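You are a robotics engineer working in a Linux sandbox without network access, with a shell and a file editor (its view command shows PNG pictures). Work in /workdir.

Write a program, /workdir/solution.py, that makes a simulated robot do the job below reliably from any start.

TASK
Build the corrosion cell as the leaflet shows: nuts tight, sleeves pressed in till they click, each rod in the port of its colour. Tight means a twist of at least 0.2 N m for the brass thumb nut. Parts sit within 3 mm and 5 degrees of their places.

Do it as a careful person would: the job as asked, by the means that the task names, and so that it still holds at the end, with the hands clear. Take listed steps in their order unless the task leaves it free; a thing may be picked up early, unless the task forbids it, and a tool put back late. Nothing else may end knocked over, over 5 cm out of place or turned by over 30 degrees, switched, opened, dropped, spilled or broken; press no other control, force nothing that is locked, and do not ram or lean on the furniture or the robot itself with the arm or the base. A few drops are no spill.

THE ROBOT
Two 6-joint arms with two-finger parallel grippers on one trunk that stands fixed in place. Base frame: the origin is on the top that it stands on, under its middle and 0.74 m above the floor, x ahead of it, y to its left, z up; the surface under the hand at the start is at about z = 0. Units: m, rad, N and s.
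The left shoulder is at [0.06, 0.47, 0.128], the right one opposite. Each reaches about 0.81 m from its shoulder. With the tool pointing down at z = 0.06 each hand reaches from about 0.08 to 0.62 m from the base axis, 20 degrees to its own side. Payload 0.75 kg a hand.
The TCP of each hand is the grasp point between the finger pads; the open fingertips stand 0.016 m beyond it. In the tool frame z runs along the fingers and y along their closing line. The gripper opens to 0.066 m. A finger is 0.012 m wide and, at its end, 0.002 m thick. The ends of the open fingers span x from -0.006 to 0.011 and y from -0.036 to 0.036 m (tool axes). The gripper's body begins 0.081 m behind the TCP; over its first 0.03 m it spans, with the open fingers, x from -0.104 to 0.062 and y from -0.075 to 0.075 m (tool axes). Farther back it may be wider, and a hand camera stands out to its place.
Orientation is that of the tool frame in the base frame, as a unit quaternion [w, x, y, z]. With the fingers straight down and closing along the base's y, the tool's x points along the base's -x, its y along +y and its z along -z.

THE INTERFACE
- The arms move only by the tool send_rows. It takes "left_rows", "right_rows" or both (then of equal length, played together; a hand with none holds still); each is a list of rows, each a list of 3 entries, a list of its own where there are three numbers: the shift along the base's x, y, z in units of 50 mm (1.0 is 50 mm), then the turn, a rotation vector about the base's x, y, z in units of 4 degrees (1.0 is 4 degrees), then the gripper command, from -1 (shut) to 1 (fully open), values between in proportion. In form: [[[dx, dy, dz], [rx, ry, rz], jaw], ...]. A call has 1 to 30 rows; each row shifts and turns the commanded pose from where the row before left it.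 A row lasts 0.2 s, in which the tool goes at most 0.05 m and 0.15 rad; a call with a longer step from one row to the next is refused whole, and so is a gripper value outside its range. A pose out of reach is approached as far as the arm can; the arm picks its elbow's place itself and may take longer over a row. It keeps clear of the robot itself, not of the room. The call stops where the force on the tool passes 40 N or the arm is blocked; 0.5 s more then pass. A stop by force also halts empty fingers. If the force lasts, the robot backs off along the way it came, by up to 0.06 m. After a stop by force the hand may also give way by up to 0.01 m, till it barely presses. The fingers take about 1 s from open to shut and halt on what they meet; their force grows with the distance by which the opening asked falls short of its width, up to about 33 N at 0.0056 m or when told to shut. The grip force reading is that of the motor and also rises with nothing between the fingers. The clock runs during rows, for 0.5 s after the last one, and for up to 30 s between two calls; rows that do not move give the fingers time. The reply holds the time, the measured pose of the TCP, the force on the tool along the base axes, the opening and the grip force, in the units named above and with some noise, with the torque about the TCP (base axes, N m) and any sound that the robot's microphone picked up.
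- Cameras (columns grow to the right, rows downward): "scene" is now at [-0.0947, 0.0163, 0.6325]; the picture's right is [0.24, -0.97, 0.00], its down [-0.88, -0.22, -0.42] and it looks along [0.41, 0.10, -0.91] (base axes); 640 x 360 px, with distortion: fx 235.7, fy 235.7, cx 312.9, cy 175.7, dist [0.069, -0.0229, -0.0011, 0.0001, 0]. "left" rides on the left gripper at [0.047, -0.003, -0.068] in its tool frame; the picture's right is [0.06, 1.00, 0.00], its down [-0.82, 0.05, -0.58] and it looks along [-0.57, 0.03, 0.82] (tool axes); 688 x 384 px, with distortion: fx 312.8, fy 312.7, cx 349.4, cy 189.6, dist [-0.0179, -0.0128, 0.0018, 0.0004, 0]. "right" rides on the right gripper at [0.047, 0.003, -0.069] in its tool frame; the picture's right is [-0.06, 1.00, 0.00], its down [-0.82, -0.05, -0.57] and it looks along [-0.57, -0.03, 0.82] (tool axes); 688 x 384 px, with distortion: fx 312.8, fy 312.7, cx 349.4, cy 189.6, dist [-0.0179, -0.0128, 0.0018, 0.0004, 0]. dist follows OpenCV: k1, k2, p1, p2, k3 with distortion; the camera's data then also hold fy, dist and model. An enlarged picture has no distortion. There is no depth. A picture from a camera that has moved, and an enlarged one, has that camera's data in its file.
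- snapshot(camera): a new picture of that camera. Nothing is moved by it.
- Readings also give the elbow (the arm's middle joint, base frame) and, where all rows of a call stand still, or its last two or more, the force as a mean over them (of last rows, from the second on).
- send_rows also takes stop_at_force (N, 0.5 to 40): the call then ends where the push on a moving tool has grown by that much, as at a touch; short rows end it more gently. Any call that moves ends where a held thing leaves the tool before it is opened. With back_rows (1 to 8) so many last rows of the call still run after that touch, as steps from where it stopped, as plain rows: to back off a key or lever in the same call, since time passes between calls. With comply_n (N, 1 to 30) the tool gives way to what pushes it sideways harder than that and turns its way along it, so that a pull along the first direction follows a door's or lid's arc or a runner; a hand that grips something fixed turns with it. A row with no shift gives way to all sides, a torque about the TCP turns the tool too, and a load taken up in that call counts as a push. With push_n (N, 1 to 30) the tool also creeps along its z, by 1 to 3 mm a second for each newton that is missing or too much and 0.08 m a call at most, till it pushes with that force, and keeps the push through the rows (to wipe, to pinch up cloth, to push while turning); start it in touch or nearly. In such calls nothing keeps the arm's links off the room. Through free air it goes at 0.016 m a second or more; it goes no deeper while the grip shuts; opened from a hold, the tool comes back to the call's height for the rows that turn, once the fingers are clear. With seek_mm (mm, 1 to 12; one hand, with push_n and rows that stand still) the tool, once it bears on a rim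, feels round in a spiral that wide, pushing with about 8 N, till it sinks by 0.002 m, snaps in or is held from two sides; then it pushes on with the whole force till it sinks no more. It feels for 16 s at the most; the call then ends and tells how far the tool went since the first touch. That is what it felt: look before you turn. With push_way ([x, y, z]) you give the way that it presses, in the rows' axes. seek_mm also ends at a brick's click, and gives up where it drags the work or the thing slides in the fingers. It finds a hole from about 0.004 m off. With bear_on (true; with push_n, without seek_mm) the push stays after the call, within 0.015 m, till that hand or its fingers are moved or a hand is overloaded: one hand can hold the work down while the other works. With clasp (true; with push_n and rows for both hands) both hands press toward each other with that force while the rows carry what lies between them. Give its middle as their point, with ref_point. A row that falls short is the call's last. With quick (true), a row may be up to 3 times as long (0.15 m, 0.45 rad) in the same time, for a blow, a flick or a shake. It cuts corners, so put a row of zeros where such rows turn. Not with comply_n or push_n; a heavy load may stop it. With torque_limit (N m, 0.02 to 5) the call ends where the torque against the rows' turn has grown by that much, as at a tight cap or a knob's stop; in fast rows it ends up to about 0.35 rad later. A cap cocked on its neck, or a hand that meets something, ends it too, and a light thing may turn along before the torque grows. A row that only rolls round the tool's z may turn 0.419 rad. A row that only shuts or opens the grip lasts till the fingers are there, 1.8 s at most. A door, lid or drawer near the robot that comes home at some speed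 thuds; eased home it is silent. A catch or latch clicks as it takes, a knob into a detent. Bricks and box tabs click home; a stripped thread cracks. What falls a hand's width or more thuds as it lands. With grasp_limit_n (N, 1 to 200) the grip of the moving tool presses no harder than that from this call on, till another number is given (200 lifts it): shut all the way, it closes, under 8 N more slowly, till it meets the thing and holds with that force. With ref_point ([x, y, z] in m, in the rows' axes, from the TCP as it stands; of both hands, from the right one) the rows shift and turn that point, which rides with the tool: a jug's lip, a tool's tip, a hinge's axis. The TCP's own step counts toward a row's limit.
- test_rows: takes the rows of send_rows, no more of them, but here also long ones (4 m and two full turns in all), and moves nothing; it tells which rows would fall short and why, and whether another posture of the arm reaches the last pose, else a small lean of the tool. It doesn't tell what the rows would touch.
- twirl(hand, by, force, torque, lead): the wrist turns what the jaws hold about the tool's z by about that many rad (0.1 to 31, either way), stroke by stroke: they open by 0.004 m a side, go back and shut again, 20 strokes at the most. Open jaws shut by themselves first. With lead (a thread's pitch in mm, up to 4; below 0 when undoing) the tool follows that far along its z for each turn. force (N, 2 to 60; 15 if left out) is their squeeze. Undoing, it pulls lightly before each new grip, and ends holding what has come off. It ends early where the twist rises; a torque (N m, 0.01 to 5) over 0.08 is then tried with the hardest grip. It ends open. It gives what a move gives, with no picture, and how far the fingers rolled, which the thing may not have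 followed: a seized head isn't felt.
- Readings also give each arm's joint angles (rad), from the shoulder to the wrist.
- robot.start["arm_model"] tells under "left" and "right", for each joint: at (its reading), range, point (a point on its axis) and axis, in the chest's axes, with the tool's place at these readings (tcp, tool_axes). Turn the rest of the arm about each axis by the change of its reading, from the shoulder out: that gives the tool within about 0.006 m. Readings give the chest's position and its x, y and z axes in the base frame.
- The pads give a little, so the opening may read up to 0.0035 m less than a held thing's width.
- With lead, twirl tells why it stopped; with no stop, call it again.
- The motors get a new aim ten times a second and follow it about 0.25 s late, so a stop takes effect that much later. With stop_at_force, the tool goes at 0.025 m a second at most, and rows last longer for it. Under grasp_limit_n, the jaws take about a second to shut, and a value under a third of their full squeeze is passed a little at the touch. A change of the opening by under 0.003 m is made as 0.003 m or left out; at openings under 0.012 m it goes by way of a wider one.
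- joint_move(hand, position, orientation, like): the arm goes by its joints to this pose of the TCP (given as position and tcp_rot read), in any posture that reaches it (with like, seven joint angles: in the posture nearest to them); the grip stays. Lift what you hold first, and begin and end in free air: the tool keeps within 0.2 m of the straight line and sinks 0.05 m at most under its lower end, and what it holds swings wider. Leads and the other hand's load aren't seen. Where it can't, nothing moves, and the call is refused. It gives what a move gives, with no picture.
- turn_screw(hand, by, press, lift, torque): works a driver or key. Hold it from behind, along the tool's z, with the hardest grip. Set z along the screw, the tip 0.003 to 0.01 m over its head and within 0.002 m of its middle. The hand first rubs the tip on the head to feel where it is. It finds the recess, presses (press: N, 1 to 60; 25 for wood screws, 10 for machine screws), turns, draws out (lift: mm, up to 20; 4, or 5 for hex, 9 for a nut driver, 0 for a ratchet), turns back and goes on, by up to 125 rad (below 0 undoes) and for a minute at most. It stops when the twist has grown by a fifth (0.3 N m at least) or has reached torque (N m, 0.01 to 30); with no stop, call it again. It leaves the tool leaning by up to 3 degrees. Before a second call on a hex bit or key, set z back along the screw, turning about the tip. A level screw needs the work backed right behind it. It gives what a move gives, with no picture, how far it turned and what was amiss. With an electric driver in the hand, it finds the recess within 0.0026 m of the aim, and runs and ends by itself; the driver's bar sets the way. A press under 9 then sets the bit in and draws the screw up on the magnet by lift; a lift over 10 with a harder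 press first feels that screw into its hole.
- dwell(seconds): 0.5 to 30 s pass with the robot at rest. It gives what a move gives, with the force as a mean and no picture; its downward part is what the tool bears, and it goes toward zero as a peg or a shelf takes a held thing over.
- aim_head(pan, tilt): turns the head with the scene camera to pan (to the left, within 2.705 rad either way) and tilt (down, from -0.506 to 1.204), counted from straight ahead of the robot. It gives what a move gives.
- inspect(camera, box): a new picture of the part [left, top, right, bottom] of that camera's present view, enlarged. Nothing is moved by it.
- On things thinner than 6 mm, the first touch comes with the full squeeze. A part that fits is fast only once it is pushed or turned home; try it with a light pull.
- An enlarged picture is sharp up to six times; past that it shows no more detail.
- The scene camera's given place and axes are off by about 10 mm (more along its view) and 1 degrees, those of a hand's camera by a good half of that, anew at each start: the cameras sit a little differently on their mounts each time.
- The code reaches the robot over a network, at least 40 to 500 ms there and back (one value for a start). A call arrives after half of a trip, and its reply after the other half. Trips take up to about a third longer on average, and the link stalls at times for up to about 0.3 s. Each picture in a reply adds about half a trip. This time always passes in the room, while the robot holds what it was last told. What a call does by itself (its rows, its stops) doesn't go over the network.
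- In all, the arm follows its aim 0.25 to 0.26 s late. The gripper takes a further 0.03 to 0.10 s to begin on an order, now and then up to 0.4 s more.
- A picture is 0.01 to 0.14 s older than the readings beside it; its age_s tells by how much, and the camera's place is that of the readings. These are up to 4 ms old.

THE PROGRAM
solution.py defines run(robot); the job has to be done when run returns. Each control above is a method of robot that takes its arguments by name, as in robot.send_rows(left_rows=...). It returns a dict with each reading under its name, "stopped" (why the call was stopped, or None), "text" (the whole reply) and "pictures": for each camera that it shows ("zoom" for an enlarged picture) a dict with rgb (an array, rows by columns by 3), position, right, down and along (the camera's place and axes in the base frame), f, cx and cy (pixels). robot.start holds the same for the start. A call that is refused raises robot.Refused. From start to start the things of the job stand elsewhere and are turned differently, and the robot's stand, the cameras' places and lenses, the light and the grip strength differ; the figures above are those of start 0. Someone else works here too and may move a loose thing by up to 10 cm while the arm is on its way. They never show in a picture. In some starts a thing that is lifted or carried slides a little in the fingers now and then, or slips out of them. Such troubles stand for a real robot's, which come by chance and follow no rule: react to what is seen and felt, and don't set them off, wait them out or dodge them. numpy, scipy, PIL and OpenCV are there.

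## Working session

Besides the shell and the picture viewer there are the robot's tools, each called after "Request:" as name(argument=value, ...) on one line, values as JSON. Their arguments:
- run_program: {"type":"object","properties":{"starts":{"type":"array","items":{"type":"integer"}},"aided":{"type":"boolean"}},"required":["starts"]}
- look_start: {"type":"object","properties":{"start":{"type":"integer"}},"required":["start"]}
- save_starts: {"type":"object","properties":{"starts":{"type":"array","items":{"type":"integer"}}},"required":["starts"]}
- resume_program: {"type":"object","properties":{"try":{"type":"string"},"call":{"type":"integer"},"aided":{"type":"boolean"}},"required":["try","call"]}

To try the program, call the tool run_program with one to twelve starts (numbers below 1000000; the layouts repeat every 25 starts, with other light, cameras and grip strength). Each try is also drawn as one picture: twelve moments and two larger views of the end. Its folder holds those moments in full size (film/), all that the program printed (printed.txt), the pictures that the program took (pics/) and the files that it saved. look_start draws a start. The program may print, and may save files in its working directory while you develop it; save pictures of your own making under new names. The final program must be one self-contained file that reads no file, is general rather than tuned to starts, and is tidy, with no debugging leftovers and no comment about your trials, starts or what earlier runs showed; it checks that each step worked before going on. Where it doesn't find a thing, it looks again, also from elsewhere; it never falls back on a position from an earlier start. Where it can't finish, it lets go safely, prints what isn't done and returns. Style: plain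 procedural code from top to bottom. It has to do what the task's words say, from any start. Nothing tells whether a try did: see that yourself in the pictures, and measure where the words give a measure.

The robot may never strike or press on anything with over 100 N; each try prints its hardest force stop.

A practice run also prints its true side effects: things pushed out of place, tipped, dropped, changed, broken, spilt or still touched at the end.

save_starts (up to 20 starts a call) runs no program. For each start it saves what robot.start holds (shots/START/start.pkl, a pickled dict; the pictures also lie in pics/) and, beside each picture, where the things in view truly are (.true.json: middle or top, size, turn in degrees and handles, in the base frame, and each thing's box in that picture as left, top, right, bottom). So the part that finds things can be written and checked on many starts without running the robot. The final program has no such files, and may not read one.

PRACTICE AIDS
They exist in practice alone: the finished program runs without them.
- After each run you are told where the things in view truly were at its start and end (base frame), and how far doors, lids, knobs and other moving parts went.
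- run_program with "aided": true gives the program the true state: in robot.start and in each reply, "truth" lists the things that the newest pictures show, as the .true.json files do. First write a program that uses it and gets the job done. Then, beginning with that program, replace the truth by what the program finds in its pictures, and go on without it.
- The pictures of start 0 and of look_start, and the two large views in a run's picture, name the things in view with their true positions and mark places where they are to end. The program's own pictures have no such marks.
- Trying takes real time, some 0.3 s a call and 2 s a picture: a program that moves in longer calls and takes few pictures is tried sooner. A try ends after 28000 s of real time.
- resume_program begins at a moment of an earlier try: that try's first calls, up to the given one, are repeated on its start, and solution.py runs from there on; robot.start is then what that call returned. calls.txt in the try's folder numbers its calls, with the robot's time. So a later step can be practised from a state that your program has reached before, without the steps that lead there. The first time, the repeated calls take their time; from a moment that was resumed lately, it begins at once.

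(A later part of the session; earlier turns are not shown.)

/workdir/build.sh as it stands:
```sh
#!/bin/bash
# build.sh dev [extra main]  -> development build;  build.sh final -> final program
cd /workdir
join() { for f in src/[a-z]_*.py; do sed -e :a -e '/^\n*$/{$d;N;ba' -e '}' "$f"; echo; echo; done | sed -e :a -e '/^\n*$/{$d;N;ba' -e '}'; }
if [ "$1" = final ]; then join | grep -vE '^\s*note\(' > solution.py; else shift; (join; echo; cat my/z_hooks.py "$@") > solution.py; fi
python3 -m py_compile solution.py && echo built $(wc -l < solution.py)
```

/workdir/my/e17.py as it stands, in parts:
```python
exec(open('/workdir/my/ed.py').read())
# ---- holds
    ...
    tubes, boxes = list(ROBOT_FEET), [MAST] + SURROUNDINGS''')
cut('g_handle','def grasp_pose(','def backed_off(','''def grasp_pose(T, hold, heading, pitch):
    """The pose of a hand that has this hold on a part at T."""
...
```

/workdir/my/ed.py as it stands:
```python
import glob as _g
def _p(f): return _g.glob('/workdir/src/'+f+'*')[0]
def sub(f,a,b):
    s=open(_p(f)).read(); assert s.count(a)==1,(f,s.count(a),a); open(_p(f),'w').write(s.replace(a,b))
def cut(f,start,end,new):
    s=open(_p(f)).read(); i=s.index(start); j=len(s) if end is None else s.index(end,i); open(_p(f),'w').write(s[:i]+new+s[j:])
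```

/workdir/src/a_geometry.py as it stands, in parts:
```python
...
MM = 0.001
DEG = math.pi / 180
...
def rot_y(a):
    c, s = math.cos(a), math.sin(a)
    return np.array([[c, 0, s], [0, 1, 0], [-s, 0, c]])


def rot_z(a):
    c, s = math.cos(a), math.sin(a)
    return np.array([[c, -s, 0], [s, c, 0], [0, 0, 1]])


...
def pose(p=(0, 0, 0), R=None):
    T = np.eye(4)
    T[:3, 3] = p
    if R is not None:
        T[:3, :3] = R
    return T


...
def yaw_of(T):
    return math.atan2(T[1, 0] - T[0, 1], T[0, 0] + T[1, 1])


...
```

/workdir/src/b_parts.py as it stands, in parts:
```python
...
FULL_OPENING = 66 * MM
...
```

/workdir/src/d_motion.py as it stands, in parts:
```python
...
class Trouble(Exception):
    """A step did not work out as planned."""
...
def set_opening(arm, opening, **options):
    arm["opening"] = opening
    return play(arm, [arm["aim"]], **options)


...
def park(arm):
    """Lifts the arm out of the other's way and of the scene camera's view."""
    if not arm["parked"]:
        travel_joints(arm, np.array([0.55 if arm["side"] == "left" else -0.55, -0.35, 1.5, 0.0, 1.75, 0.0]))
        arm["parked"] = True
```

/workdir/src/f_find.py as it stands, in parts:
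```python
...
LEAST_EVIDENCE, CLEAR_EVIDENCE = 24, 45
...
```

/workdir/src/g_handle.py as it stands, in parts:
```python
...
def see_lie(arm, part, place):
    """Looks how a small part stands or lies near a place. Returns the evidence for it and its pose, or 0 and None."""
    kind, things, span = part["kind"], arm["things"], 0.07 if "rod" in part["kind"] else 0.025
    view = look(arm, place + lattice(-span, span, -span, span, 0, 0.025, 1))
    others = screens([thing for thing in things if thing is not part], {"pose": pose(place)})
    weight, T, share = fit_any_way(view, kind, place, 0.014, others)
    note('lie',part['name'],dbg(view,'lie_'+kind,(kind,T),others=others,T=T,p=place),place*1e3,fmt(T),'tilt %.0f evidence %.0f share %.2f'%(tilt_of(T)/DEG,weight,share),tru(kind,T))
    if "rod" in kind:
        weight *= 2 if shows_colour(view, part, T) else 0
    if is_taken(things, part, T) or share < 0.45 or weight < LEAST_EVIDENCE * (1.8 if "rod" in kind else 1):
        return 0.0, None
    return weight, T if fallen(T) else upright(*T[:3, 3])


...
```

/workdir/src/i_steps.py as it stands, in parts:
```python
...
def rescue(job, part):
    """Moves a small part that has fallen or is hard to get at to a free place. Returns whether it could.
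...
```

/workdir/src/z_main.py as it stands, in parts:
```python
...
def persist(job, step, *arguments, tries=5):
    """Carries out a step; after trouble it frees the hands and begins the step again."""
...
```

```bash
cd /workdir && python3 - <<'EOF'
exec(open('/workdir/my/ed.py').read())
sub('g_handle','weight < LEAST_EVIDENCE * (1.8 if "rod" in kind else 1):','weight < LEAST_EVIDENCE:')
EOF
sed -i 's/HANDLING\[(arm\[.load.\] or near)\[.kind.\]\]\[.width.\]/arm["hold"]["width"]/; s/a\[5\]\[0\]\[0\]+.%.0f.%a\[5\]\[1\]\[1\]/a[5][0][0]+"%.0f h%.0f"%(a[5][2][1],a[5][1]*1e3)/' my/mock.py; head -20 my/t15.py; head -12 my/dev.py
cat > my/t51.py <<'EOF'
import glob,pickle,time,sys
exec(''.join(open(f).read()+'\n' for f in sorted(glob.glob('/workdir/src/[a-z]_*.py'))))
np.set_printoptions(precision=2,suppress=True)
note=print
def fmt(T): return '(%.1f %.1f %.1f | tilt %.1f %.1f yaw %.1f)'%(*(T[:3,3]*1000),T[0,2]/DEG,T[1,2]/DEG,yaw_of(T)/DEG)
class Done(Exception): pass
def pick(*a,**k): raise Done
for run,call,name,T in (('038_start34',779,'sleeve',None),('038_start30',903,'yellow rod',pose((-.0227,.1347,.004),rot_z(-47.5*DEG)@rot_y(88*DEG))),('038_start61',840,'blue rod',pose((.0594,-.1464,.004),rot_z(101.6*DEG)@rot_y(88*DEG))),('038_start25',856,'purple rod',pose((.372,-.26,.046),rot_z(85*DEG)@rot_y(88*DEG)))):
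    job=pickle.load(open('/workdir/runs/%s/states/%d.pkl'%(run,call),'rb'))['job']
    part=[t for t in job['things'] if t['name']==name and t['seat'] is None][0]
    if T is not None: part['pose']=T
    t0=time.time()
    try: print(run,rescue(job,part))
    except Done: pass
    print('%.1f s'%(time.time()-t0))
EOF
python3 my/t51.py
```

```text
exec(open('/workdir/my/dev.py').read())
import json,time
def note(*a): pass
class RB: pass
def layout(s):
    tr={}
    for f in glob.glob('/workdir/shots/%d/pics/*.true.json'%s):
        t=json.load(open(f)); t=t if isinstance(t,list) else t['things']
        for x in t: tr[(x['name'],round(x['centre'][0],2),round(x['centre'][1],2))]=x
    rb=RB(); rb.start=pickle.load(open('/workdir/shots/%d/start.pkl'%s,'rb')); job=new_job(rb); th=job['things']
    for t in th: t['doubt']=0
    for x in tr.values():
        w=x['name'].split(); name=w[0]+' rod' if w[-1] not in MODELS or w[-1]=='rod' else w[-1]
        c=[t for t in th if t['name']==name and t['pose'] is None]
        if c: c[0]['pose']=upright(*x['centre'][:2],x['foot_top_z'][0],(x['yaw']+90)*DEG)
    rods=np.array([t['pose'][:2,3] for t in th if 'colour' in t and t['pose'] is not None]); d=rods[rods[:,1].argmax()]-rods[rods[:,1].argmin()]
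    the(th,'rack')['pose']=upright(*rods.mean(0),0,math.atan2(-d[0],d[1])); L=pickle.load(open('/workdir/my/leaflets.pkl','rb'))[s]; L[0,3]=max(L[0,3],0.45); the(th,'leaflet')['pose']=L
    return job
for s in [int(a) for a in sys.argv[1:]] or range(20):
    job=layout(s); th=job['things']; out=[]; t0=time.time(); st=the(th,'stand')
import sys,pickle,glob,os
for f in sorted(glob.glob('/workdir/src/[a-z]_*.py')): exec(compile(open(f).read(),f,'exec'))
np.set_printoptions(precision=2,suppress=True,linewidth=200)
def draw(view,items,sc=1,gamma=1.0):
    im=(255*(np.clip(view['rgb'][:,:,::-1],0,255)/255)**gamma).astype(np.uint8); im=cv2.resize(im,None,fx=sc,fy=sc,interpolation=cv2.INTER_CUBIC)
    for k,it in enumerate(items):
        P=apply(it[1],outline(it[0],it[1],view,it[2] if len(it)>2 else (),spacing=6)[0]) if isinstance(it,tuple) else it
        for u in project(view,P):
            if abs(u).max()<3000: cv2.circle(im,tuple(int(v) for v in ((u+0.5)*sc-0.5)*8),6,[(255,0,255),(0,255,255),(255,255,0)][k%3],-1,cv2.LINE_AA,3)
    return im
def sheet(I,cols,name='/workdir/my/a.png',size=None):
    size=size or I[0].shape[1::-1]; I=[cv2.resize(i,size,interpolation=cv2.INTER_AREA) for i in I]
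PLAN RESCUE sleeve (300.1 -225.3 10.3 | tilt 4.7 57.1 yaw 85.3) inf None
PLAN RESCUE sleeve (300.1 -225.3 10.3 | tilt 4.7 57.1 yaw 85.3) 3.46642045373426 ('right', 0.0112, array([ 0., 25.]), '(132.2 -145.6 10.3 | tilt -53.8 -19.6 yaw -160.0)')
10.8 sTraceback (most recent call last):
  File "/workdir/my/t51.py", line 9, in <module>
    job=pickle.load(open('/workdir/runs/%s/states/%d.pkl'%(run,call),'rb'))['job']
                    ~~~~^^^^^^^^^^^^^^^^^^^^^^^^^^^^^^^^^^^^^^^^^^^^^^^^^^
FileNotFoundError: [Errno 2] No such file or directory: '/workdir/runs/038_start30/states/903.pkl'
```

```bash
cd /workdir && for r in 30 61 25; do ls runs/038_start$r/states | sort -n | tail -11 | tr '\n' ' '; echo; done; sed -i "s/job=pickle.load(open('\/workdir\/runs\/%s\/states\/%d.pkl'%(run,call),'rb'))/job=pickle.load(open(min(glob.glob('\/workdir\/runs\/%s\/states\/*'%run),key=lambda f:abs(int(f.split('\/')[-1][:-4])-call)),'rb'))/" my/t51.py; python3 my/t51.py
```

```text
832.pkl 861.pkl 889.pkl 904.pkl 922.pkl 940.pkl 958.pkl 976.pkl 994.pkl 1010.pkl 1011.pkl 
769.pkl 798.pkl 826.pkl 841.pkl 860.pkl 879.pkl 898.pkl 917.pkl 935.pkl 951.pkl 952.pkl 
784.pkl 811.pkl 843.pkl 856.pkl 873.pkl 890.pkl 907.pkl 924.pkl 941.pkl 957.pkl 958.pkl 
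PLAN RESCUE sleeve (300.1 -225.3 10.3 | tilt 4.7 57.1 yaw 85.3) inf None
PLAN RESCUE sleeve (300.1 -225.3 10.3 | tilt 4.7 57.1 yaw 85.3) 3.46642045373426 ('right', 0.0112, array([ 0., 25.]), '(132.2 -145.6 10.3 | tilt -53.8 -19.6 yaw -160.0)')
11.8 s
PLAN RESCUE yellow rod (-22.7 134.7 4.0 | tilt 38.7 -42.2 yaw -47.5) 3.3872857141694106 ('left', 0.02, array([310.,  15.]), '(347.7 100.5 7.9 | tilt -9.9 -56.4 yaw -100.0)')
6.7 s
PLAN RESCUE blue rod (59.4 -146.4 4.0 | tilt -11.5 56.1 yaw 101.6) 3.432772999822064 ('left', 0.02, array([280.,   5.]), '(305.8 184.9 7.9 | tilt -53.8 -19.6 yaw -160.0)')
1.6 s
PLAN RESCUE purple rod (372.0 -260.0 46.0 | tilt 5.0 57.0 yaw 85.0) 4.725532001102371 ('right', np.float64(0.106), array([90., -5.]), '(204.2 34.9 7.9 | tilt 53.8 -19.6 yaw -20.0)')
6.6 s
```

```bash
cd /workdir && cat > my/y7.py <<'EOF'
# practice only: lets go of large parts on purpose, to exercise the recovery
_pick,_travel,_rows,_install_all=pick,travel,rows_between,install_all
_D={'plan':{},'now':None,'moving':None}
def _dropped(arm,why):
    name=arm['load']['kind']; set_opening(arm,arm['hold']['width']+0.008); arm['robot'].dwell(seconds=1.5); r=arm['robot'].snapshot(camera='scene')
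    note('DROP',why,name,[{k:v for k,v in t.items() if k not in('box','handles')} for t in r.get('truth',[]) if name in t['name']]); _D['now']=None
    raise Trouble('let go on purpose')
def pick(arm,part,how,aslant=False):
    _D['now']=None; _pick(arm,part,how,aslant); _D['now']=_D['plan'].pop(part['kind'],None)
    if _D['now']=='lift': _dropped(arm,'after lift')
def rows_between(poses,opening):
    rows=_rows(poses,opening)
    if _D['moving'] and len(rows)>7:
        k=int(_D['moving'][0]*(len(rows)-6)); jaw=2*_D['moving'][1]/FULL_OPENING-1; _D['moving']=None
        rows=rows[:k]+[[r[0],r[1],jaw] for r in rows[k:]]; _D['arm']['opening']=(jaw+1)/2*FULL_OPENING
    return rows
def travel(arm,T):
    if arm['load'] is not None and _D['now'] not in(None,'lift'):
        park(arm['other']); _D['arm']=arm; _D['moving']=(_D['now'],arm['hold']['width']+0.008); _travel(arm,T); _dropped(arm,'on the way %.2f'%_D['now'])
    _travel(arm,T)
def install_all(job,name,places):
    if name=='nut': raise Trouble('end of the test')
    persist(job,install_next,name,[pose(np.array(places[0])*MM)],tries=4)
_run0=_run
def _run(robot):
    rng=np.random.default_rng(int(robot.start['pictures']['scene']['rgb'].astype(np.int64).sum())%100000)
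    way=['jar','gasket','gasket','lid','lid'][rng.integers(5)]
    _D['plan']={k:float(rng.uniform(0.1,0.9)) if k==way else 'lift' for k in('jar','gasket','lid')}
    if way=='gasket' and rng.random()<0.5: _D['plan']['lid']=float(rng.uniform(0.1,0.9))
    note('DROP PLAN',_D['plan']); _run0(robot)
EOF
./build.sh dev my/y7.py
```

```text
built 2420
```

Request:
run_program(starts=[28,1,6,12,13,14,17,18,19,8,5,2], aided=true)

```text
start 28: the program ran to its end; ended at 503 s after 282 calls; force stops 0; side effects: none; picture: runs/039_start28/film.png
truly, at the start (base frame, m): cell stand middle [0.201, 0.011, 0.06], turned 84.0 degrees; glass jar middle [0.195, 0.169, 0.041], turned -81.0 degrees; orange rim gasket middle [0.365, 0.076, 0.006], turned 80.0 degrees; white cell lid middle [0.446, 0.364, 0.014], turned 111.0 degrees; green specimen rod middle [0.357, -0.321, 0.077], turned -92.0 degrees; purple gas tube middle [0.354, -0.413, 0.068], turned -91.0 degrees; red graphite rod middle [0.36, -0.183, 0.068], turned -91.0 degrees; red graphite rod middle [0.356, -0.367, 0.068], turned -91.0 degrees; blue reference electrode middle [0.358, -0.275, 0.068], turned -91.0 degrees; yellow temperature probe middle [0.359, -0.229, 0.068], turned -92.0 degrees; brass thumb nut middle [0.055, -0.152, 0.008], turned -156.0 degrees; brass thumb nut middle [0.241, -0.142, 0.008], turned -91.0 degrees; brass thumb nut middle [0.424, -0.313, 0.008], turned -32.0 degrees; black port sleeve middle [0.366, -0.116, 0.012], turned -125.0 degrees; black port sleeve middle [0.119, -0.283, 0.012], turned 152.0 degrees; black port sleeve middle [0.184, -0.309, 0.012], turned 141.0 degrees
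truly, at the end (base frame, m): cell stand middle [0.201, 0.011, 0.06], turned 84.0 degrees; glass jar middle [0.201, 0.012, 0.05], turned 165.0 degrees; orange rim gasket middle [0.202, 0.011, 0.089], turned 20.0 degrees; white cell lid middle [0.201, 0.011, 0.108], turned 84.0 degrees; green specimen rod middle [0.357, -0.321, 0.077], turned -92.0 degrees; purple gas tube middle [0.354, -0.413, 0.068], turned -91.0 degrees; red graphite rod middle [0.36, -0.183, 0.068], turned -91.0 degrees; red graphite rod middle [0.356, -0.367, 0.068], turned -91.0 degrees; blue reference electrode middle [0.358, -0.275, 0.068], turned -91.0 degrees; yellow temperature probe middle [0.359, -0.229, 0.068], turned -92.0 degrees; brass thumb nut middle [0.055, -0.152, 0.008], turned -156.0 degrees; brass thumb nut middle [0.241, -0.142, 0.008], turned -91.0 degrees; brass thumb nut middle [0.424, -0.313, 0.008], turned -32.0 degrees; black port sleeve middle [0.366, -0.116, 0.012], turned -125.0 degrees; black port sleeve middle [0.119, -0.283, 0.012], turned 152.0 degrees; black port sleeve middle [0.184, -0.309, 0.012], turned 141.0 degrees
Trouble: let go on purpose
Trouble: let go on purpose
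Trouble: let go on purpose
Trouble: the lid sticks above its seat
Stopped: end of the test
Not done: nut not in place, nut not in place, nut not in place, sleeve not in place, sleeve not in place, sleeve not in place, sleeve not in place, sleeve not in place, sleeve not in place, green rod not in place, red rod not in place, red rod not in place, yellow rod not in place, blue rod not in place, purple rod not in place
calls 282 clock 503 real 771

start 1: the program ran to its end; ended at 508 s after 237 calls; force stops 0; side effects: none; picture: runs/039_start1/film.png
truly, at the start (base frame, m): cell stand middle [0.174, -0.001, 0.06], turned -103.0 degrees; glass jar middle [0.088, 0.167, 0.041], turned -83.0 degrees; orange rim gasket middle [0.25, 0.191, 0.006], turned -68.0 degrees; white cell lid middle [0.233, 0.389, 0.014], turned 152.0 degrees; green specimen rod middle [0.293, -0.315, 0.077], turned -86.0 degrees; purple gas tube middle [0.299, -0.407, 0.068], turned -86.0 degrees; red graphite rod middle [0.285, -0.177, 0.068], turned -86.0 degrees; red graphite rod middle [0.296, -0.361, 0.068], turned -86.0 degrees; blue reference electrode middle [0.29, -0.269, 0.068], turned -86.0 degrees; yellow temperature probe middle [0.287, -0.223, 0.068], turned -86.0 degrees; brass thumb nut middle [0.062, -0.158, 0.008], turned -109.0 degrees; brass thumb nut middle [0.225, -0.471, 0.008], turned -143.0 degrees; brass thumb nut middle [0.128, -0.179, 0.008], turned 120.0 degrees; black port sleeve middle [0.109, -0.322, 0.012], turned 56.0 degrees; black port sleeve middle [0.316, -0.041, 0.012], turned -126.0 degrees; black port sleeve middle [0.152, -0.13, 0.012], turned -1.0 degrees
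truly, at the end (base frame, m): cell stand middle [0.174, -0.001, 0.06], turned -103.0 degrees; glass jar middle [0.174, 0.0, 0.05], turned -74.0 degrees; orange rim gasket middle [0.174, -0.001, 0.089], turned 48.0 degrees; white cell lid middle [0.174, -0.001, 0.108], turned -103.0 degrees; green specimen rod middle [0.293, -0.315, 0.077], turned -86.0 degrees; purple gas tube middle [0.299, -0.407, 0.068], turned -86.0 degrees; red graphite rod middle [0.285, -0.177, 0.068], turned -86.0 degrees; red graphite rod middle [0.296, -0.361, 0.068], turned -86.0 degrees; blue reference electrode middle [0.29, -0.269, 0.068], turned -86.0 degrees; yellow temperature probe middle [0.287, -0.223, 0.068], turned -86.0 degrees; brass thumb nut middle [0.062, -0.158, 0.008], turned -109.0 degrees; brass thumb nut middle [0.225, -0.471, 0.008], turned -143.0 degrees; brass thumb nut middle [0.128, -0.179, 0.008], turned 120.0 degrees; black port sleeve middle [0.109, -0.322, 0.012], turned 56.0 degrees; black port sleeve middle [0.316, -0.041, 0.012], turned -126.0 degrees; black port sleeve middle [0.152, -0.13, 0.012], turned -1.0 degrees
Trouble: let go on purpose
Trouble: let go on purpose
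Trouble: let go on purpose
Stopped: end of the test
Not done: nut not in place, nut not in place, nut not in place, sleeve not in place, sleeve not in place, sleeve not in place, sleeve not in place, sleeve not in place, sleeve not in place, green rod not in place, red rod not in place, red rod not in place, yellow rod not in place, blue rod not in place, purple rod not in place
calls 237 clock 507 real 759

start 6: the program ran to its end; ended at 473 s after 245 calls; force stops 0; side effects: none; picture: runs/039_start6/film.png
truly, at the start (base frame, m): cell stand middle [0.307, -0.006, 0.06], turned -97.0 degrees; glass jar middle [0.142, 0.143, 0.041], turned -95.0 degrees; orange rim gasket middle [0.362, 0.163, 0.006], turned -81.0 degrees; white cell lid middle [0.271, 0.365, 0.014], turned -132.0 degrees; green specimen rod middle [0.38, -0.273, 0.077], turned -90.0 degrees; purple gas tube middle [0.38, -0.365, 0.068], turned -90.0 degrees; red graphite rod middle [0.38, -0.135, 0.068], turned -90.0 degrees; red graphite rod middle [0.38, -0.319, 0.068], turned -90.0 degrees; blue reference electrode middle [0.38, -0.227, 0.068], turned -90.0 degrees; yellow temperature probe middle [0.38, -0.181, 0.068], turned -90.0 degrees; brass thumb nut middle [0.362, -0.488, 0.008], turned -20.0 degrees; brass thumb nut middle [0.314, -0.423, 0.008], turned -35.0 degrees; brass thumb nut middle [0.266, -0.151, 0.008], turned 106.0 degrees; black port sleeve middle [0.217, -0.134, 0.012], turned -89.0 degrees; black port sleeve middle [0.18, -0.093, 0.012], turned 58.0 degrees; black port sleeve middle [0.143, -0.173, 0.012], turned 13.0 degrees
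truly, at the end (base frame, m): cell stand middle [0.307, -0.006, 0.06], turned -97.0 degrees; glass jar middle [0.307, -0.007, 0.05], turned -87.0 degrees; orange rim gasket middle [0.308, -0.007, 0.089], turned -25.0 degrees; white cell lid middle [0.308, -0.007, 0.108], turned -97.0 degrees; green specimen rod middle [0.38, -0.273, 0.077], turned -90.0 degrees; purple gas tube middle [0.38, -0.365, 0.068], turned -90.0 degrees; red graphite rod middle [0.38, -0.135, 0.068], turned -90.0 degrees; red graphite rod middle [0.38, -0.319, 0.068], turned -90.0 degrees; blue reference electrode middle [0.38, -0.227, 0.068], turned -90.0 degrees; yellow temperature probe middle [0.38, -0.181, 0.068], turned -90.0 degrees; brass thumb nut middle [0.362, -0.488, 0.008], turned -20.0 degrees; brass thumb nut middle [0.314, -0.423, 0.008], turned -35.0 degrees; brass thumb nut middle [0.266, -0.151, 0.008], turned 106.0 degrees; black port sleeve middle [0.217, -0.134, 0.012], turned -89.0 degrees; black port sleeve middle [0.18, -0.093, 0.012], turned 58.0 degrees; black port sleeve middle [0.143, -0.173, 0.012], turned 13.0 degrees
Trouble: let go on purpose
Trouble: let go on purpose
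Trouble: let go on purpose
Stopped: end of the test
Not done: nut not in place, nut not in place, nut not in place, sleeve not in place, sleeve not in place, sleeve not in place, sleeve not in place, sleeve not in place, sleeve not in place, green rod not in place, red rod not in place, red rod not in place, yellow rod not in place, blue rod not in place, purple rod not in place
calls 245 clock 473 real 685

start 12: the program ran to its end; ended at 575 s after 314 calls; force stops 0; side effects: none; picture: runs/039_start12/film.png
truly, at the start (base frame, m): cell stand middle [0.33, -0.05, 0.06], turned -90.0 degrees; glass jar middle [0.213, 0.117, 0.041], turned -96.0 degrees; orange rim gasket middle [0.406, 0.12, 0.006], turned -66.0 degrees; white cell lid middle [0.312, 0.323, 0.014], turned 29.0 degrees; green specimen rod middle [0.411, -0.336, 0.077], turned -88.0 degrees; purple gas tube middle [0.414, -0.428, 0.068], turned -88.0 degrees; red graphite rod middle [0.407, -0.198, 0.068], turned -88.0 degrees; red graphite rod middle [0.413, -0.382, 0.068], turned -88.0 degrees; blue reference electrode middle [0.41, -0.29, 0.068], turned -88.0 degrees; yellow temperature probe middle [0.409, -0.244, 0.068], turned -88.0 degrees; brass thumb nut middle [0.327, -0.422, 0.008], turned -8.0 degrees; brass thumb nut middle [0.479, -0.281, 0.008], turned -179.0 degrees; brass thumb nut middle [0.441, -0.076, 0.008], turned -104.0 degrees; black port sleeve middle [0.209, -0.465, 0.012], turned 168.0 degrees; black port sleeve middle [0.202, -0.012, 0.012], turned 102.0 degrees; black port sleeve middle [0.097, -0.225, 0.012], turned -125.0 degrees
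truly, at the end (base frame, m): cell stand middle [0.33, -0.05, 0.06], turned -90.0 degrees; glass jar middle [0.331, -0.05, 0.05], turned -80.0 degrees; orange rim gasket middle [0.314, 0.017, 0.053], turned 9.0 degrees; white cell lid middle [0.312, 0.323, 0.014], turned 29.0 degrees; green specimen rod middle [0.411, -0.336, 0.077], turned -88.0 degrees; purple gas tube middle [0.414, -0.428, 0.068], turned -88.0 degrees; red graphite rod middle [0.407, -0.198, 0.068], turned -88.0 degrees; red graphite rod middle [0.413, -0.382, 0.068], turned -88.0 degrees; blue reference electrode middle [0.41, -0.29, 0.068], turned -88.0 degrees; yellow temperature probe middle [0.409, -0.244, 0.068], turned -88.0 degrees; brass thumb nut middle [0.327, -0.422, 0.008], turned -8.0 degrees; brass thumb nut middle [0.479, -0.281, 0.008], turned -179.0 degrees; brass thumb nut middle [0.441, -0.076, 0.008], turned -104.0 degrees; black port sleeve middle [0.209, -0.465, 0.012], turned 168.0 degrees; black port sleeve middle [0.202, -0.012, 0.012], turned 102.0 degrees; black port sleeve middle [0.097, -0.225, 0.012], turned -125.0 degrees
Trouble: let go on purpose
Trouble: let go on purpose
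Trouble: not to be found: gasket
Trouble: not to be found: gasket
Trouble: not to be found: gasket
Stopped: a step failed 4 times
Not done: gasket not in place, lid not in place, nut not in place, nut not in place, nut not in place, sleeve not in place, sleeve not in place, sleeve not in place, sleeve not in place, sleeve not in place, sleeve not in place, green rod not in place, red rod not in place, red rod not in place, yellow rod not in place, blue rod not in place, purple rod not in place
calls 314 clock 575 real 774

start 13: the program ran to its end; ended at 539 s after 268 calls; force stops 0; side effects: none; picture: runs/039_start13/film.png
truly, at the start (base frame, m): cell stand middle [0.33, 0.0, 0.06], turned -90.0 degrees; glass jar middle [0.15, 0.142, 0.041], turned -61.0 degrees; orange rim gasket middle [0.391, 0.158, 0.006], turned -80.0 degrees; white cell lid middle [0.369, 0.351, 0.014], turned -45.0 degrees; green specimen rod middle [0.413, -0.28, 0.077], turned -82.0 degrees; purple gas tube middle [0.426, -0.371, 0.068], turned -82.0 degrees; red graphite rod middle [0.393, -0.143, 0.068], turned -82.0 degrees; red graphite rod middle [0.419, -0.325, 0.068], turned -82.0 degrees; blue reference electrode middle [0.406, -0.234, 0.068], turned -82.0 degrees; yellow temperature probe middle [0.4, -0.189, 0.068], turned -82.0 degrees; brass thumb nut middle [0.453, 0.028, 0.008], turned -74.0 degrees; brass thumb nut middle [0.568, -0.234, 0.008], turned -37.0 degrees; brass thumb nut middle [0.305, -0.174, 0.008], turned 173.0 degrees; black port sleeve middle [0.155, -0.004, 0.012], turned 126.0 degrees; black port sleeve middle [0.276, -0.385, 0.012], turned 156.0 degrees; black port sleeve middle [0.276, -0.29, 0.012], turned 116.0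 degrees
truly, at the end (base frame, m): cell stand middle [0.33, 0.0, 0.06], turned -90.0 degrees; glass jar middle [0.33, 0.001, 0.05], turned -38.0 degrees; orange rim gasket middle [0.33, 0.001, 0.089], turned -132.0 degrees; white cell lid middle [0.33, -0.001, 0.108], turned -90.0 degrees; green specimen rod middle [0.413, -0.28, 0.077], turned -82.0 degrees; purple gas tube middle [0.426, -0.371, 0.068], turned -82.0 degrees; red graphite rod middle [0.393, -0.143, 0.068], turned -82.0 degrees; red graphite rod middle [0.419, -0.325, 0.068], turned -82.0 degrees; blue reference electrode middle [0.406, -0.234, 0.068], turned -82.0 degrees; yellow temperature probe middle [0.4, -0.189, 0.068], turned -82.0 degrees; brass thumb nut middle [0.453, 0.028, 0.008], turned -74.0 degrees; brass thumb nut middle [0.568, -0.234, 0.008], turned -37.0 degrees; brass thumb nut middle [0.305, -0.174, 0.008], turned 173.0 degrees; black port sleeve middle [0.155, -0.004, 0.012], turned 126.0 degrees; black port sleeve middle [0.276, -0.385, 0.012], turned 156.0 degrees; black port sleeve middle [0.276, -0.29, 0.012], turned 116.0 degrees
Trouble: let go on purpose
Trouble: let go on purpose
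Trouble: the gasket is not where it was
Trouble: let go on purpose
Stopped: end of the test
Not done: nut not in place, nut not in place, nut not in place, sleeve not in place, sleeve not in place, sleeve not in place, sleeve not in place, sleeve not in place, sleeve not in place, green rod not in place, red rod not in place, red rod not in place, yellow rod not in place, blue rod not in place, purple rod not in place
calls 268 clock 539 real 772

start 14: the program ran to its end; ended at 560 s after 299 calls; force stops 1, the hardest at 40 N; side effects: none; picture: runs/039_start14/film.png
truly, at the start (base frame, m): cell stand middle [0.386, -0.057, 0.06], turned -3.0 degrees; glass jar middle [0.304, 0.111, 0.041], turned -88.0 degrees; orange rim gasket middle [0.203, -0.014, 0.006], turned 89.0 degrees; white cell lid middle [0.199, 0.282, 0.014], turned -65.0 degrees; green specimen rod middle [0.428, -0.34, 0.077], turned -91.0 degrees; purple gas tube middle [0.427, -0.432, 0.068], turned -91.0 degrees; red graphite rod middle [0.429, -0.202, 0.068], turned -91.0 degrees; red graphite rod middle [0.427, -0.386, 0.068], turned -91.0 degrees; blue reference electrode middle [0.428, -0.294, 0.068], turned -91.0 degrees; yellow temperature probe middle [0.429, -0.248, 0.068], turned -91.0 degrees; brass thumb nut middle [0.545, -0.396, 0.008], turned -123.0 degrees; brass thumb nut middle [0.321, -0.262, 0.008], turned 116.0 degrees; brass thumb nut middle [0.33, -0.469, 0.008], turned 35.0 degrees; black port sleeve middle [0.137, -0.37, 0.012], turned -110.0 degrees; black port sleeve middle [0.55, -0.311, 0.012], turned 63.0 degrees; black port sleeve middle [0.432, -0.517, 0.012], turned 101.0 degrees
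truly, at the end (base frame, m): cell stand middle [0.386, -0.057, 0.06], turned -3.0 degrees; glass jar middle [0.387, -0.056, 0.05], turned -33.0 degrees; orange rim gasket middle [0.388, -0.055, 0.089], turned 128.0 degrees; white cell lid middle [0.387, -0.057, 0.108], turned -3.0 degrees; green specimen rod middle [0.428, -0.34, 0.077], turned -91.0 degrees; purple gas tube middle [0.427, -0.432, 0.068], turned -91.0 degrees; red graphite rod middle [0.429, -0.202, 0.068], turned -91.0 degrees; red graphite rod middle [0.427, -0.386, 0.068], turned -91.0 degrees; blue reference electrode middle [0.428, -0.294, 0.068], turned -91.0 degrees; yellow temperature probe middle [0.429, -0.248, 0.068], turned -91.0 degrees; brass thumb nut middle [0.545, -0.396, 0.008], turned -123.0 degrees; brass thumb nut middle [0.321, -0.262, 0.008], turned 116.0 degrees; brass thumb nut middle [0.33, -0.469, 0.008], turned 35.0 degrees; black port sleeve middle [0.137, -0.37, 0.012], turned -110.0 degrees; black port sleeve middle [0.55, -0.311, 0.012], turned 63.0 degrees; black port sleeve middle [0.432, -0.517, 0.012], turned 101.0 degrees
Trouble: let go on purpose
Trouble: let go on purpose
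Trouble: let go on purpose
Trouble: the right arm was stopped on its way: stopped in row 4 (right hand): the force on the tool passed its limit at 40 N (the readings are from after the stop); the commanded pose is now the measured one
Stopped: end of the test
Not done: nut not in place, nut not in place, nut not in place, sleeve not in place, sleeve not in place, sleeve not in place, sleeve not in place, sleeve not in place, sleeve not in place, green rod not in place, red rod not in place, red rod not in place, yellow rod not in place, blue rod not in place, purple rod not in place
calls 299 clock 560 real 827

start 17: the program ran to its end; ended at 443 s after 280 calls; force stops 0; side effects: none; picture: runs/039_start17/film.png
truly, at the start (base frame, m): cell stand middle [0.173, -0.002, 0.06], turned 74.0 degrees; glass jar middle [0.17, 0.181, 0.041], turned -76.0 degrees; orange rim gasket middle [0.329, 0.195, 0.006], turned -87.0 degrees; white cell lid middle [0.262, 0.371, 0.014], turned 69.0 degrees; green specimen rod middle [0.384, -0.3, 0.077], turned -93.0 degrees; purple gas tube middle [0.379, -0.392, 0.068], turned -93.0 degrees; red graphite rod middle [0.392, -0.162, 0.068], turned -93.0 degrees; red graphite rod middle [0.382, -0.346, 0.068], turned -93.0 degrees; blue reference electrode middle [0.387, -0.254, 0.068], turned -93.0 degrees; yellow temperature probe middle [0.389, -0.208, 0.068], turned -93.0 degrees; brass thumb nut middle [0.3, -0.18, 0.008], turned 155.0 degrees; brass thumb nut middle [0.308, -0.473, 0.008], turned -113.0 degrees; brass thumb nut middle [0.322, -0.321, 0.008], turned -89.0 degrees; black port sleeve middle [0.206, -0.232, 0.012], turned -75.0 degrees; black port sleeve middle [0.355, 0.005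, 0.012], turned 11.0 degrees; black port sleeve middle [0.317, -0.084, 0.012], turned -123.0 degrees
truly, at the end (base frame, m): cell stand middle [0.173, -0.002, 0.06], turned 74.0 degrees; glass jar middle [0.173, -0.003, 0.05], turned -36.0 degrees; orange rim gasket middle [0.174, -0.003, 0.089], turned -90.0 degrees; white cell lid middle [0.173, -0.002, 0.108], turned 73.0 degrees; green specimen rod middle [0.384, -0.3, 0.077], turned -93.0 degrees; purple gas tube middle [0.379, -0.392, 0.068], turned -93.0 degrees; red graphite rod middle [0.392, -0.162, 0.068], turned -93.0 degrees; red graphite rod middle [0.382, -0.346, 0.068], turned -93.0 degrees; blue reference electrode middle [0.387, -0.254, 0.068], turned -93.0 degrees; yellow temperature probe middle [0.389, -0.208, 0.068], turned -93.0 degrees; brass thumb nut middle [0.3, -0.18, 0.008], turned 155.0 degrees; brass thumb nut middle [0.308, -0.473, 0.008], turned -113.0 degrees; brass thumb nut middle [0.322, -0.321, 0.008], turned -89.0 degrees; black port sleeve middle [0.206, -0.232, 0.012], turned -75.0 degrees; black port sleeve middle [0.355, 0.005, 0.012], turned 11.0 degrees; black port sleeve middle [0.317, -0.084, 0.012], turned -123.0 degrees
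Trouble: let go on purpose
Trouble: let go on purpose
Trouble: let go on purpose
Trouble: the left arm was stopped on its way: stopped in row 8 (left hand): the held thing left the tool; the commanded pose is now the measured one
Stopped: end of the test
Not done: nut not in place, nut not in place, nut not in place, sleeve not in place, sleeve not in place, sleeve not in place, sleeve not in place, sleeve not in place, sleeve not in place, green rod not in place, red rod not in place, red rod not in place, yellow rod not in place, blue rod not in place, purple rod not in place
calls 280 clock 442 real 724

start 18: the program ran to its end; ended at 527 s after 272 calls; force stops 0; side effects: none; picture: runs/039_start18/film.png
truly, at the start (base frame, m): cell stand middle [0.268, 0.009, 0.06], turned -86.0 degrees; glass jar middle [0.237, 0.174, 0.041], turned -69.0 degrees; orange rim gasket middle [0.375, 0.165, 0.006], turned -90.0 degrees; white cell lid middle [0.35, 0.397, 0.014], turned -84.0 degrees; green specimen rod middle [0.38, -0.273, 0.077], turned -90.0 degrees; purple gas tube middle [0.38, -0.365, 0.068], turned -90.0 degrees; red graphite rod middle [0.38, -0.135, 0.068], turned -90.0 degrees; red graphite rod middle [0.38, -0.319, 0.068], turned -90.0 degrees; blue reference electrode middle [0.38, -0.227, 0.068], turned -90.0 degrees; yellow temperature probe middle [0.38, -0.181, 0.068], turned -90.0 degrees; brass thumb nut middle [0.514, -0.238, 0.008], turned -142.0 degrees; brass thumb nut middle [0.164, -0.335, 0.008], turned 123.0 degrees; brass thumb nut middle [0.208, -0.408, 0.008], turned 101.0 degrees; black port sleeve middle [0.131, -0.151, 0.012], turned -30.0 degrees; black port sleeve middle [0.585, -0.323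, 0.012], turned -136.0 degrees; black port sleeve middle [0.107, 0.022, 0.012], turned 112.0 degrees
truly, at the end (base frame, m): cell stand middle [0.268, 0.009, 0.06], turned -86.0 degrees; glass jar middle [0.269, 0.009, 0.05], turned -12.0 degrees; orange rim gasket middle [0.304, 0.068, 0.052], turned -79.0 degrees; white cell lid middle [0.35, 0.397, 0.014], turned -84.0 degrees; green specimen rod middle [0.38, -0.273, 0.077], turned -90.0 degrees; purple gas tube middle [0.38, -0.365, 0.068], turned -90.0 degrees; red graphite rod middle [0.38, -0.135, 0.068], turned -90.0 degrees; red graphite rod middle [0.38, -0.319, 0.068], turned -90.0 degrees; blue reference electrode middle [0.38, -0.227, 0.068], turned -90.0 degrees; yellow temperature probe middle [0.38, -0.181, 0.068], turned -90.0 degrees; brass thumb nut middle [0.514, -0.238, 0.008], turned -142.0 degrees; brass thumb nut middle [0.164, -0.335, 0.008], turned 123.0 degrees; brass thumb nut middle [0.208, -0.408, 0.008], turned 101.0 degrees; black port sleeve middle [0.131, -0.151, 0.012], turned -30.0 degrees; black port sleeve middle [0.585, -0.323, 0.012], turned -136.0 degrees; black port sleeve middle [0.107, 0.022, 0.012], turned 112.0 degrees
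Trouble: let go on purpose
Trouble: let go on purpose
Trouble: not to be found: gasket
Trouble: the gasket is not where it was
Trouble: not to be found: gasket
Stopped: a step failed 4 times
Not done: gasket not in place, lid not in place, nut not in place, nut not in place, nut not in place, sleeve not in place, sleeve not in place, sleeve not in place, sleeve not in place, sleeve not in place, sleeve not in place, green rod not in place, red rod not in place, red rod not in place, yellow rod not in place, blue rod not in place, purple rod not in place
calls 272 clock 527 real 742

start 19: the program ran to its end; ended at 396 s after 235 calls; force stops 0; side effects: none; picture: runs/039_start19/film.png
truly, at the start (base frame, m): cell stand middle [0.298, 0.0, 0.06], turned -91.0 degrees; glass jar middle [0.11, 0.171, 0.041], turned -2.0 degrees; orange rim gasket middle [0.37, 0.168, 0.006], turned -95.0 degrees; white cell lid middle [0.255, 0.347, 0.014], turned -168.0 degrees; green specimen rod middle [0.365, -0.283, 0.077], turned -91.0 degrees; purple gas tube middle [0.364, -0.375, 0.068], turned -91.0 degrees; red graphite rod middle [0.367, -0.145, 0.068], turned -91.0 degrees; red graphite rod middle [0.365, -0.329, 0.068], turned -91.0 degrees; blue reference electrode middle [0.366, -0.237, 0.068], turned -91.0 degrees; yellow temperature probe middle [0.367, -0.191, 0.068], turned -91.0 degrees; brass thumb nut middle [0.177, -0.122, 0.008], turned -66.0 degrees; brass thumb nut middle [0.183, -0.344, 0.008], turned 8.0 degrees; brass thumb nut middle [0.182, -0.071, 0.008], turned 17.0 degrees; black port sleeve middle [0.221, 0.111, 0.012], turned 126.0 degrees; black port sleeve middle [0.439, -0.347, 0.012], turned 154.0 degrees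; black port sleeve middle [0.132, -0.061, 0.012], turned -13.0 degrees
truly, at the end (base frame, m): cell stand middle [0.298, 0.0, 0.06], turned -91.0 degrees; glass jar middle [0.298, 0.001, 0.05], turned 13.0 degrees; orange rim gasket middle [0.298, 0.001, 0.089], turned -77.0 degrees; white cell lid middle [0.299, 0.0, 0.108], turned -91.0 degrees; green specimen rod middle [0.365, -0.283, 0.077], turned -91.0 degrees; purple gas tube middle [0.364, -0.375, 0.068], turned -91.0 degrees; red graphite rod middle [0.367, -0.145, 0.068], turned -91.0 degrees; red graphite rod middle [0.365, -0.329, 0.068], turned -91.0 degrees; blue reference electrode middle [0.366, -0.237, 0.068], turned -91.0 degrees; yellow temperature probe middle [0.367, -0.191, 0.068], turned -91.0 degrees; brass thumb nut middle [0.177, -0.122, 0.008], turned -66.0 degrees; brass thumb nut middle [0.183, -0.344, 0.008], turned 8.0 degrees; brass thumb nut middle [0.182, -0.071, 0.008], turned 17.0 degrees; black port sleeve middle [0.221, 0.111, 0.012], turned 126.0 degrees; black port sleeve middle [0.439, -0.347, 0.012], turned 154.0 degrees; black port sleeve middle [0.132, -0.061, 0.012], turned -13.0 degrees
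Trouble: let go on purpose
Trouble: let go on purpose
Trouble: let go on purpose
Stopped: end of the test
Not done: nut not in place, nut not in place, nut not in place, sleeve not in place, sleeve not in place, sleeve not in place, sleeve not in place, sleeve not in place, sleeve not in place, green rod not in place, red rod not in place, red rod not in place, yellow rod not in place, blue rod not in place, purple rod not in place
calls 235 clock 396 real 659

start 8: the program ran to its end; ended at 666 s after 323 calls; force stops 0; side effects: none; picture: runs/039_start8/film.png
truly, at the start (base frame, m): cell stand middle [0.279, 0.002, 0.06], turned -5.0 degrees; glass jar middle [0.284, 0.18, 0.041], turned -65.0 degrees; orange rim gasket middle [0.432, 0.207, 0.006], turned -86.0 degrees; white cell lid middle [0.326, 0.382, 0.014], turned 175.0 degrees; green specimen rod middle [0.394, -0.308, 0.077], turned -93.0 degrees; purple gas tube middle [0.389, -0.4, 0.068], turned -93.0 degrees; red graphite rod middle [0.401, -0.17, 0.068], turned -93.0 degrees; red graphite rod middle [0.391, -0.354, 0.068], turned -93.0 degrees; blue reference electrode middle [0.396, -0.262, 0.068], turned -93.0 degrees; yellow temperature probe middle [0.399, -0.216, 0.068], turned -93.0 degrees; brass thumb nut middle [0.358, -0.504, 0.008], turned -88.0 degrees; brass thumb nut middle [0.281, -0.306, 0.008], turned 49.0 degrees; brass thumb nut middle [0.293, -0.167, 0.008], turned -159.0 degrees; black port sleeve middle [0.251, -0.375, 0.012], turned -37.0 degrees; black port sleeve middle [0.467, -0.324, 0.012], turned 2.0 degrees; black port sleeve middle [0.405, 0.023, 0.012], turned 118.0 degrees
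truly, at the end (base frame, m): cell stand middle [0.279, 0.002, 0.06], turned -5.0 degrees; glass jar middle [0.279, 0.001, 0.05], turned -98.0 degrees; orange rim gasket middle [0.279, 0.002, 0.089], turned -141.0 degrees; white cell lid middle [0.363, 0.115, 0.022], turned 54.0 degrees; green specimen rod middle [0.394, -0.308, 0.077], turned -93.0 degrees; purple gas tube middle [0.389, -0.4, 0.068], turned -93.0 degrees; red graphite rod middle [0.401, -0.17, 0.068], turned -93.0 degrees; red graphite rod middle [0.391, -0.354, 0.068], turned -93.0 degrees; blue reference electrode middle [0.396, -0.262, 0.068], turned -93.0 degrees; yellow temperature probe middle [0.399, -0.216, 0.068], turned -93.0 degrees; brass thumb nut middle [0.358, -0.504, 0.008], turned -88.0 degrees; brass thumb nut middle [0.281, -0.306, 0.008], turned 49.0 degrees; brass thumb nut middle [0.293, -0.167, 0.008], turned -159.0 degrees; black port sleeve middle [0.251, -0.375, 0.012], turned -37.0 degrees; black port sleeve middle [0.467, -0.324, 0.012], turned 2.0 degrees; black port sleeve middle [0.405, 0.023, 0.012], turned 118.0 degrees
Trouble: let go on purpose
Trouble: let go on purpose
Trouble: let go on purpose
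Trouble: the lid is not where it was
Trouble: the lid is not where it was
Trouble: the lid is not where it was
Stopped: a step failed 4 times
Not done: lid not in place, nut not in place, nut not in place, nut not in place, sleeve not in place, sleeve not in place, sleeve not in place, sleeve not in place, sleeve not in place, sleeve not in place, green rod not in place, red rod not in place, red rod not in place, yellow rod not in place, blue rod not in place, purple rod not in place
calls 323 clock 666 real 844

start 5: the program ran to its end; ended at 380 s after 238 calls; force stops 0; side effects: none; picture: runs/039_start5/film.png
truly, at the start (base frame, m): cell stand middle [0.157, 0.018, 0.06], turned -106.0 degrees; glass jar middle [0.395, 0.381, 0.041], turned -134.0 degrees; orange rim gasket middle [0.349, 0.078, 0.006], turned 78.0 degrees; white cell lid middle [0.208, 0.265, 0.014], turned -79.0 degrees; green specimen rod middle [0.391, -0.258, 0.077], turned -91.0 degrees; purple gas tube middle [0.39, -0.35, 0.068], turned -91.0 degrees; red graphite rod middle [0.393, -0.12, 0.068], turned -91.0 degrees; red graphite rod middle [0.39, -0.304, 0.068], turned -91.0 degrees; blue reference electrode middle [0.392, -0.212, 0.068], turned -91.0 degrees; yellow temperature probe middle [0.392, -0.166, 0.068], turned -91.0 degrees; brass thumb nut middle [0.455, -0.451, 0.008], turned -9.0 degrees; brass thumb nut middle [0.128, -0.119, 0.008], turned 106.0 degrees; brass thumb nut middle [0.352, -0.421, 0.008], turned 6.0 degrees; black port sleeve middle [0.318, -0.029, 0.012], turned -155.0 degrees; black port sleeve middle [0.303, -0.374, 0.012], turned -134.0 degrees; black port sleeve middle [0.282, -0.094, 0.012], turned -172.0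 degrees
truly, at the end (base frame, m): cell stand middle [0.157, 0.018, 0.06], turned -106.0 degrees; glass jar middle [0.157, 0.019, 0.05], turned -151.0 degrees; orange rim gasket middle [0.157, 0.018, 0.089], turned -11.0 degrees; white cell lid middle [0.157, 0.017, 0.108], turned -106.0 degrees; green specimen rod middle [0.391, -0.258, 0.077], turned -91.0 degrees; purple gas tube middle [0.39, -0.35, 0.068], turned -91.0 degrees; red graphite rod middle [0.393, -0.12, 0.068], turned -91.0 degrees; red graphite rod middle [0.39, -0.304, 0.068], turned -91.0 degrees; blue reference electrode middle [0.392, -0.212, 0.068], turned -91.0 degrees; yellow temperature probe middle [0.392, -0.166, 0.068], turned -91.0 degrees; brass thumb nut middle [0.455, -0.451, 0.008], turned -9.0 degrees; brass thumb nut middle [0.128, -0.119, 0.008], turned 106.0 degrees; brass thumb nut middle [0.352, -0.421, 0.008], turned 6.0 degrees; black port sleeve middle [0.318, -0.029, 0.012], turned -155.0 degrees; black port sleeve middle [0.303, -0.374, 0.012], turned -134.0 degrees; black port sleeve middle [0.282, -0.094, 0.012], turned -172.0 degrees
Trouble: let go on purpose
Trouble: let go on purpose
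Trouble: let go on purpose
Stopped: end of the test
Not done: nut not in place, nut not in place, nut not in place, sleeve not in place, sleeve not in place, sleeve not in place, sleeve not in place, sleeve not in place, sleeve not in place, green rod not in place, red rod not in place, red rod not in place, yellow rod not in place, blue rod not in place, purple rod not in place
calls 238 clock 380 real 667

start 2: the program ran to its end; ended at 485 s after 280 calls; force stops 1, the hardest at 40 N; side effects: none; picture: runs/039_start2/film.png
truly, at the start (base frame, m): cell stand middle [0.326, -0.06, 0.06], turned -88.0 degrees; glass jar middle [0.158, -0.043, 0.041], turned -8.0 degrees; orange rim gasket middle [0.406, 0.137, 0.006], turned -106.0 degrees; white cell lid middle [0.314, 0.32, 0.014], turned -18.0 degrees; green specimen rod middle [0.409, -0.319, 0.077], turned -94.0 degrees; purple gas tube middle [0.403, -0.41, 0.068], turned -94.0 degrees; red graphite rod middle [0.419, -0.181, 0.068], turned -94.0 degrees; red graphite rod middle [0.406, -0.364, 0.068], turned -94.0 degrees; blue reference electrode middle [0.412, -0.273, 0.068], turned -94.0 degrees; yellow temperature probe middle [0.415, -0.227, 0.068], turned -94.0 degrees; brass thumb nut middle [0.188, -0.137, 0.008], turned 78.0 degrees; brass thumb nut middle [0.139, -0.234, 0.008], turned -49.0 degrees; brass thumb nut middle [0.28, -0.341, 0.008], turned -164.0 degrees; black port sleeve middle [0.448, -0.062, 0.012], turned -96.0 degrees; black port sleeve middle [0.273, -0.182, 0.012], turned 177.0 degrees; black port sleeve middle [0.487, -0.466, 0.012], turned -170.0 degrees
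truly, at the end (base frame, m): cell stand middle [0.326, -0.06, 0.06], turned -88.0 degrees; glass jar middle [0.326, -0.06, 0.05], turned -118.0 degrees; white cell lid middle [0.327, -0.06, 0.108], turned -88.0 degrees; green specimen rod middle [0.409, -0.319, 0.077], turned -94.0 degrees; purple gas tube middle [0.403, -0.41, 0.068], turned -94.0 degrees; red graphite rod middle [0.419, -0.181, 0.068], turned -94.0 degrees; red graphite rod middle [0.406, -0.364, 0.068], turned -94.0 degrees; blue reference electrode middle [0.412, -0.273, 0.068], turned -94.0 degrees; yellow temperature probe middle [0.415, -0.227, 0.068], turned -94.0 degrees; brass thumb nut middle [0.188, -0.137, 0.008], turned 78.0 degrees; brass thumb nut middle [0.139, -0.234, 0.008], turned -49.0 degrees; brass thumb nut middle [0.28, -0.341, 0.008], turned -164.0 degrees; black port sleeve middle [0.448, -0.062, 0.012], turned -96.0 degrees; black port sleeve middle [0.273, -0.182, 0.012], turned 177.0 degrees; black port sleeve middle [0.487, -0.466, 0.012], turned -170.0 degrees; black port sleeve middle [0.591, -0.312, 0.012], turned -83.0 degrees
Trouble: let go on purpose
Trouble: the right arm was stopped on its way: stopped in row 9 (right hand): the force on the tool passed its limit at 40 N (the readings are from after the stop); the commanded pose is now the measured one
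Trouble: let go on purpose
Trouble: let go on purpose
Stopped: end of the test
Not done: nut not in place, nut not in place, nut not in place, sleeve not in place, sleeve not in place, sleeve not in place, sleeve not in place, sleeve not in place, sleeve not in place, green rod not in place, red rod not in place, red rod not in place, yellow rod not in place, blue rod not in place, purple rod not in place
calls 280 clock 485 real 741
```

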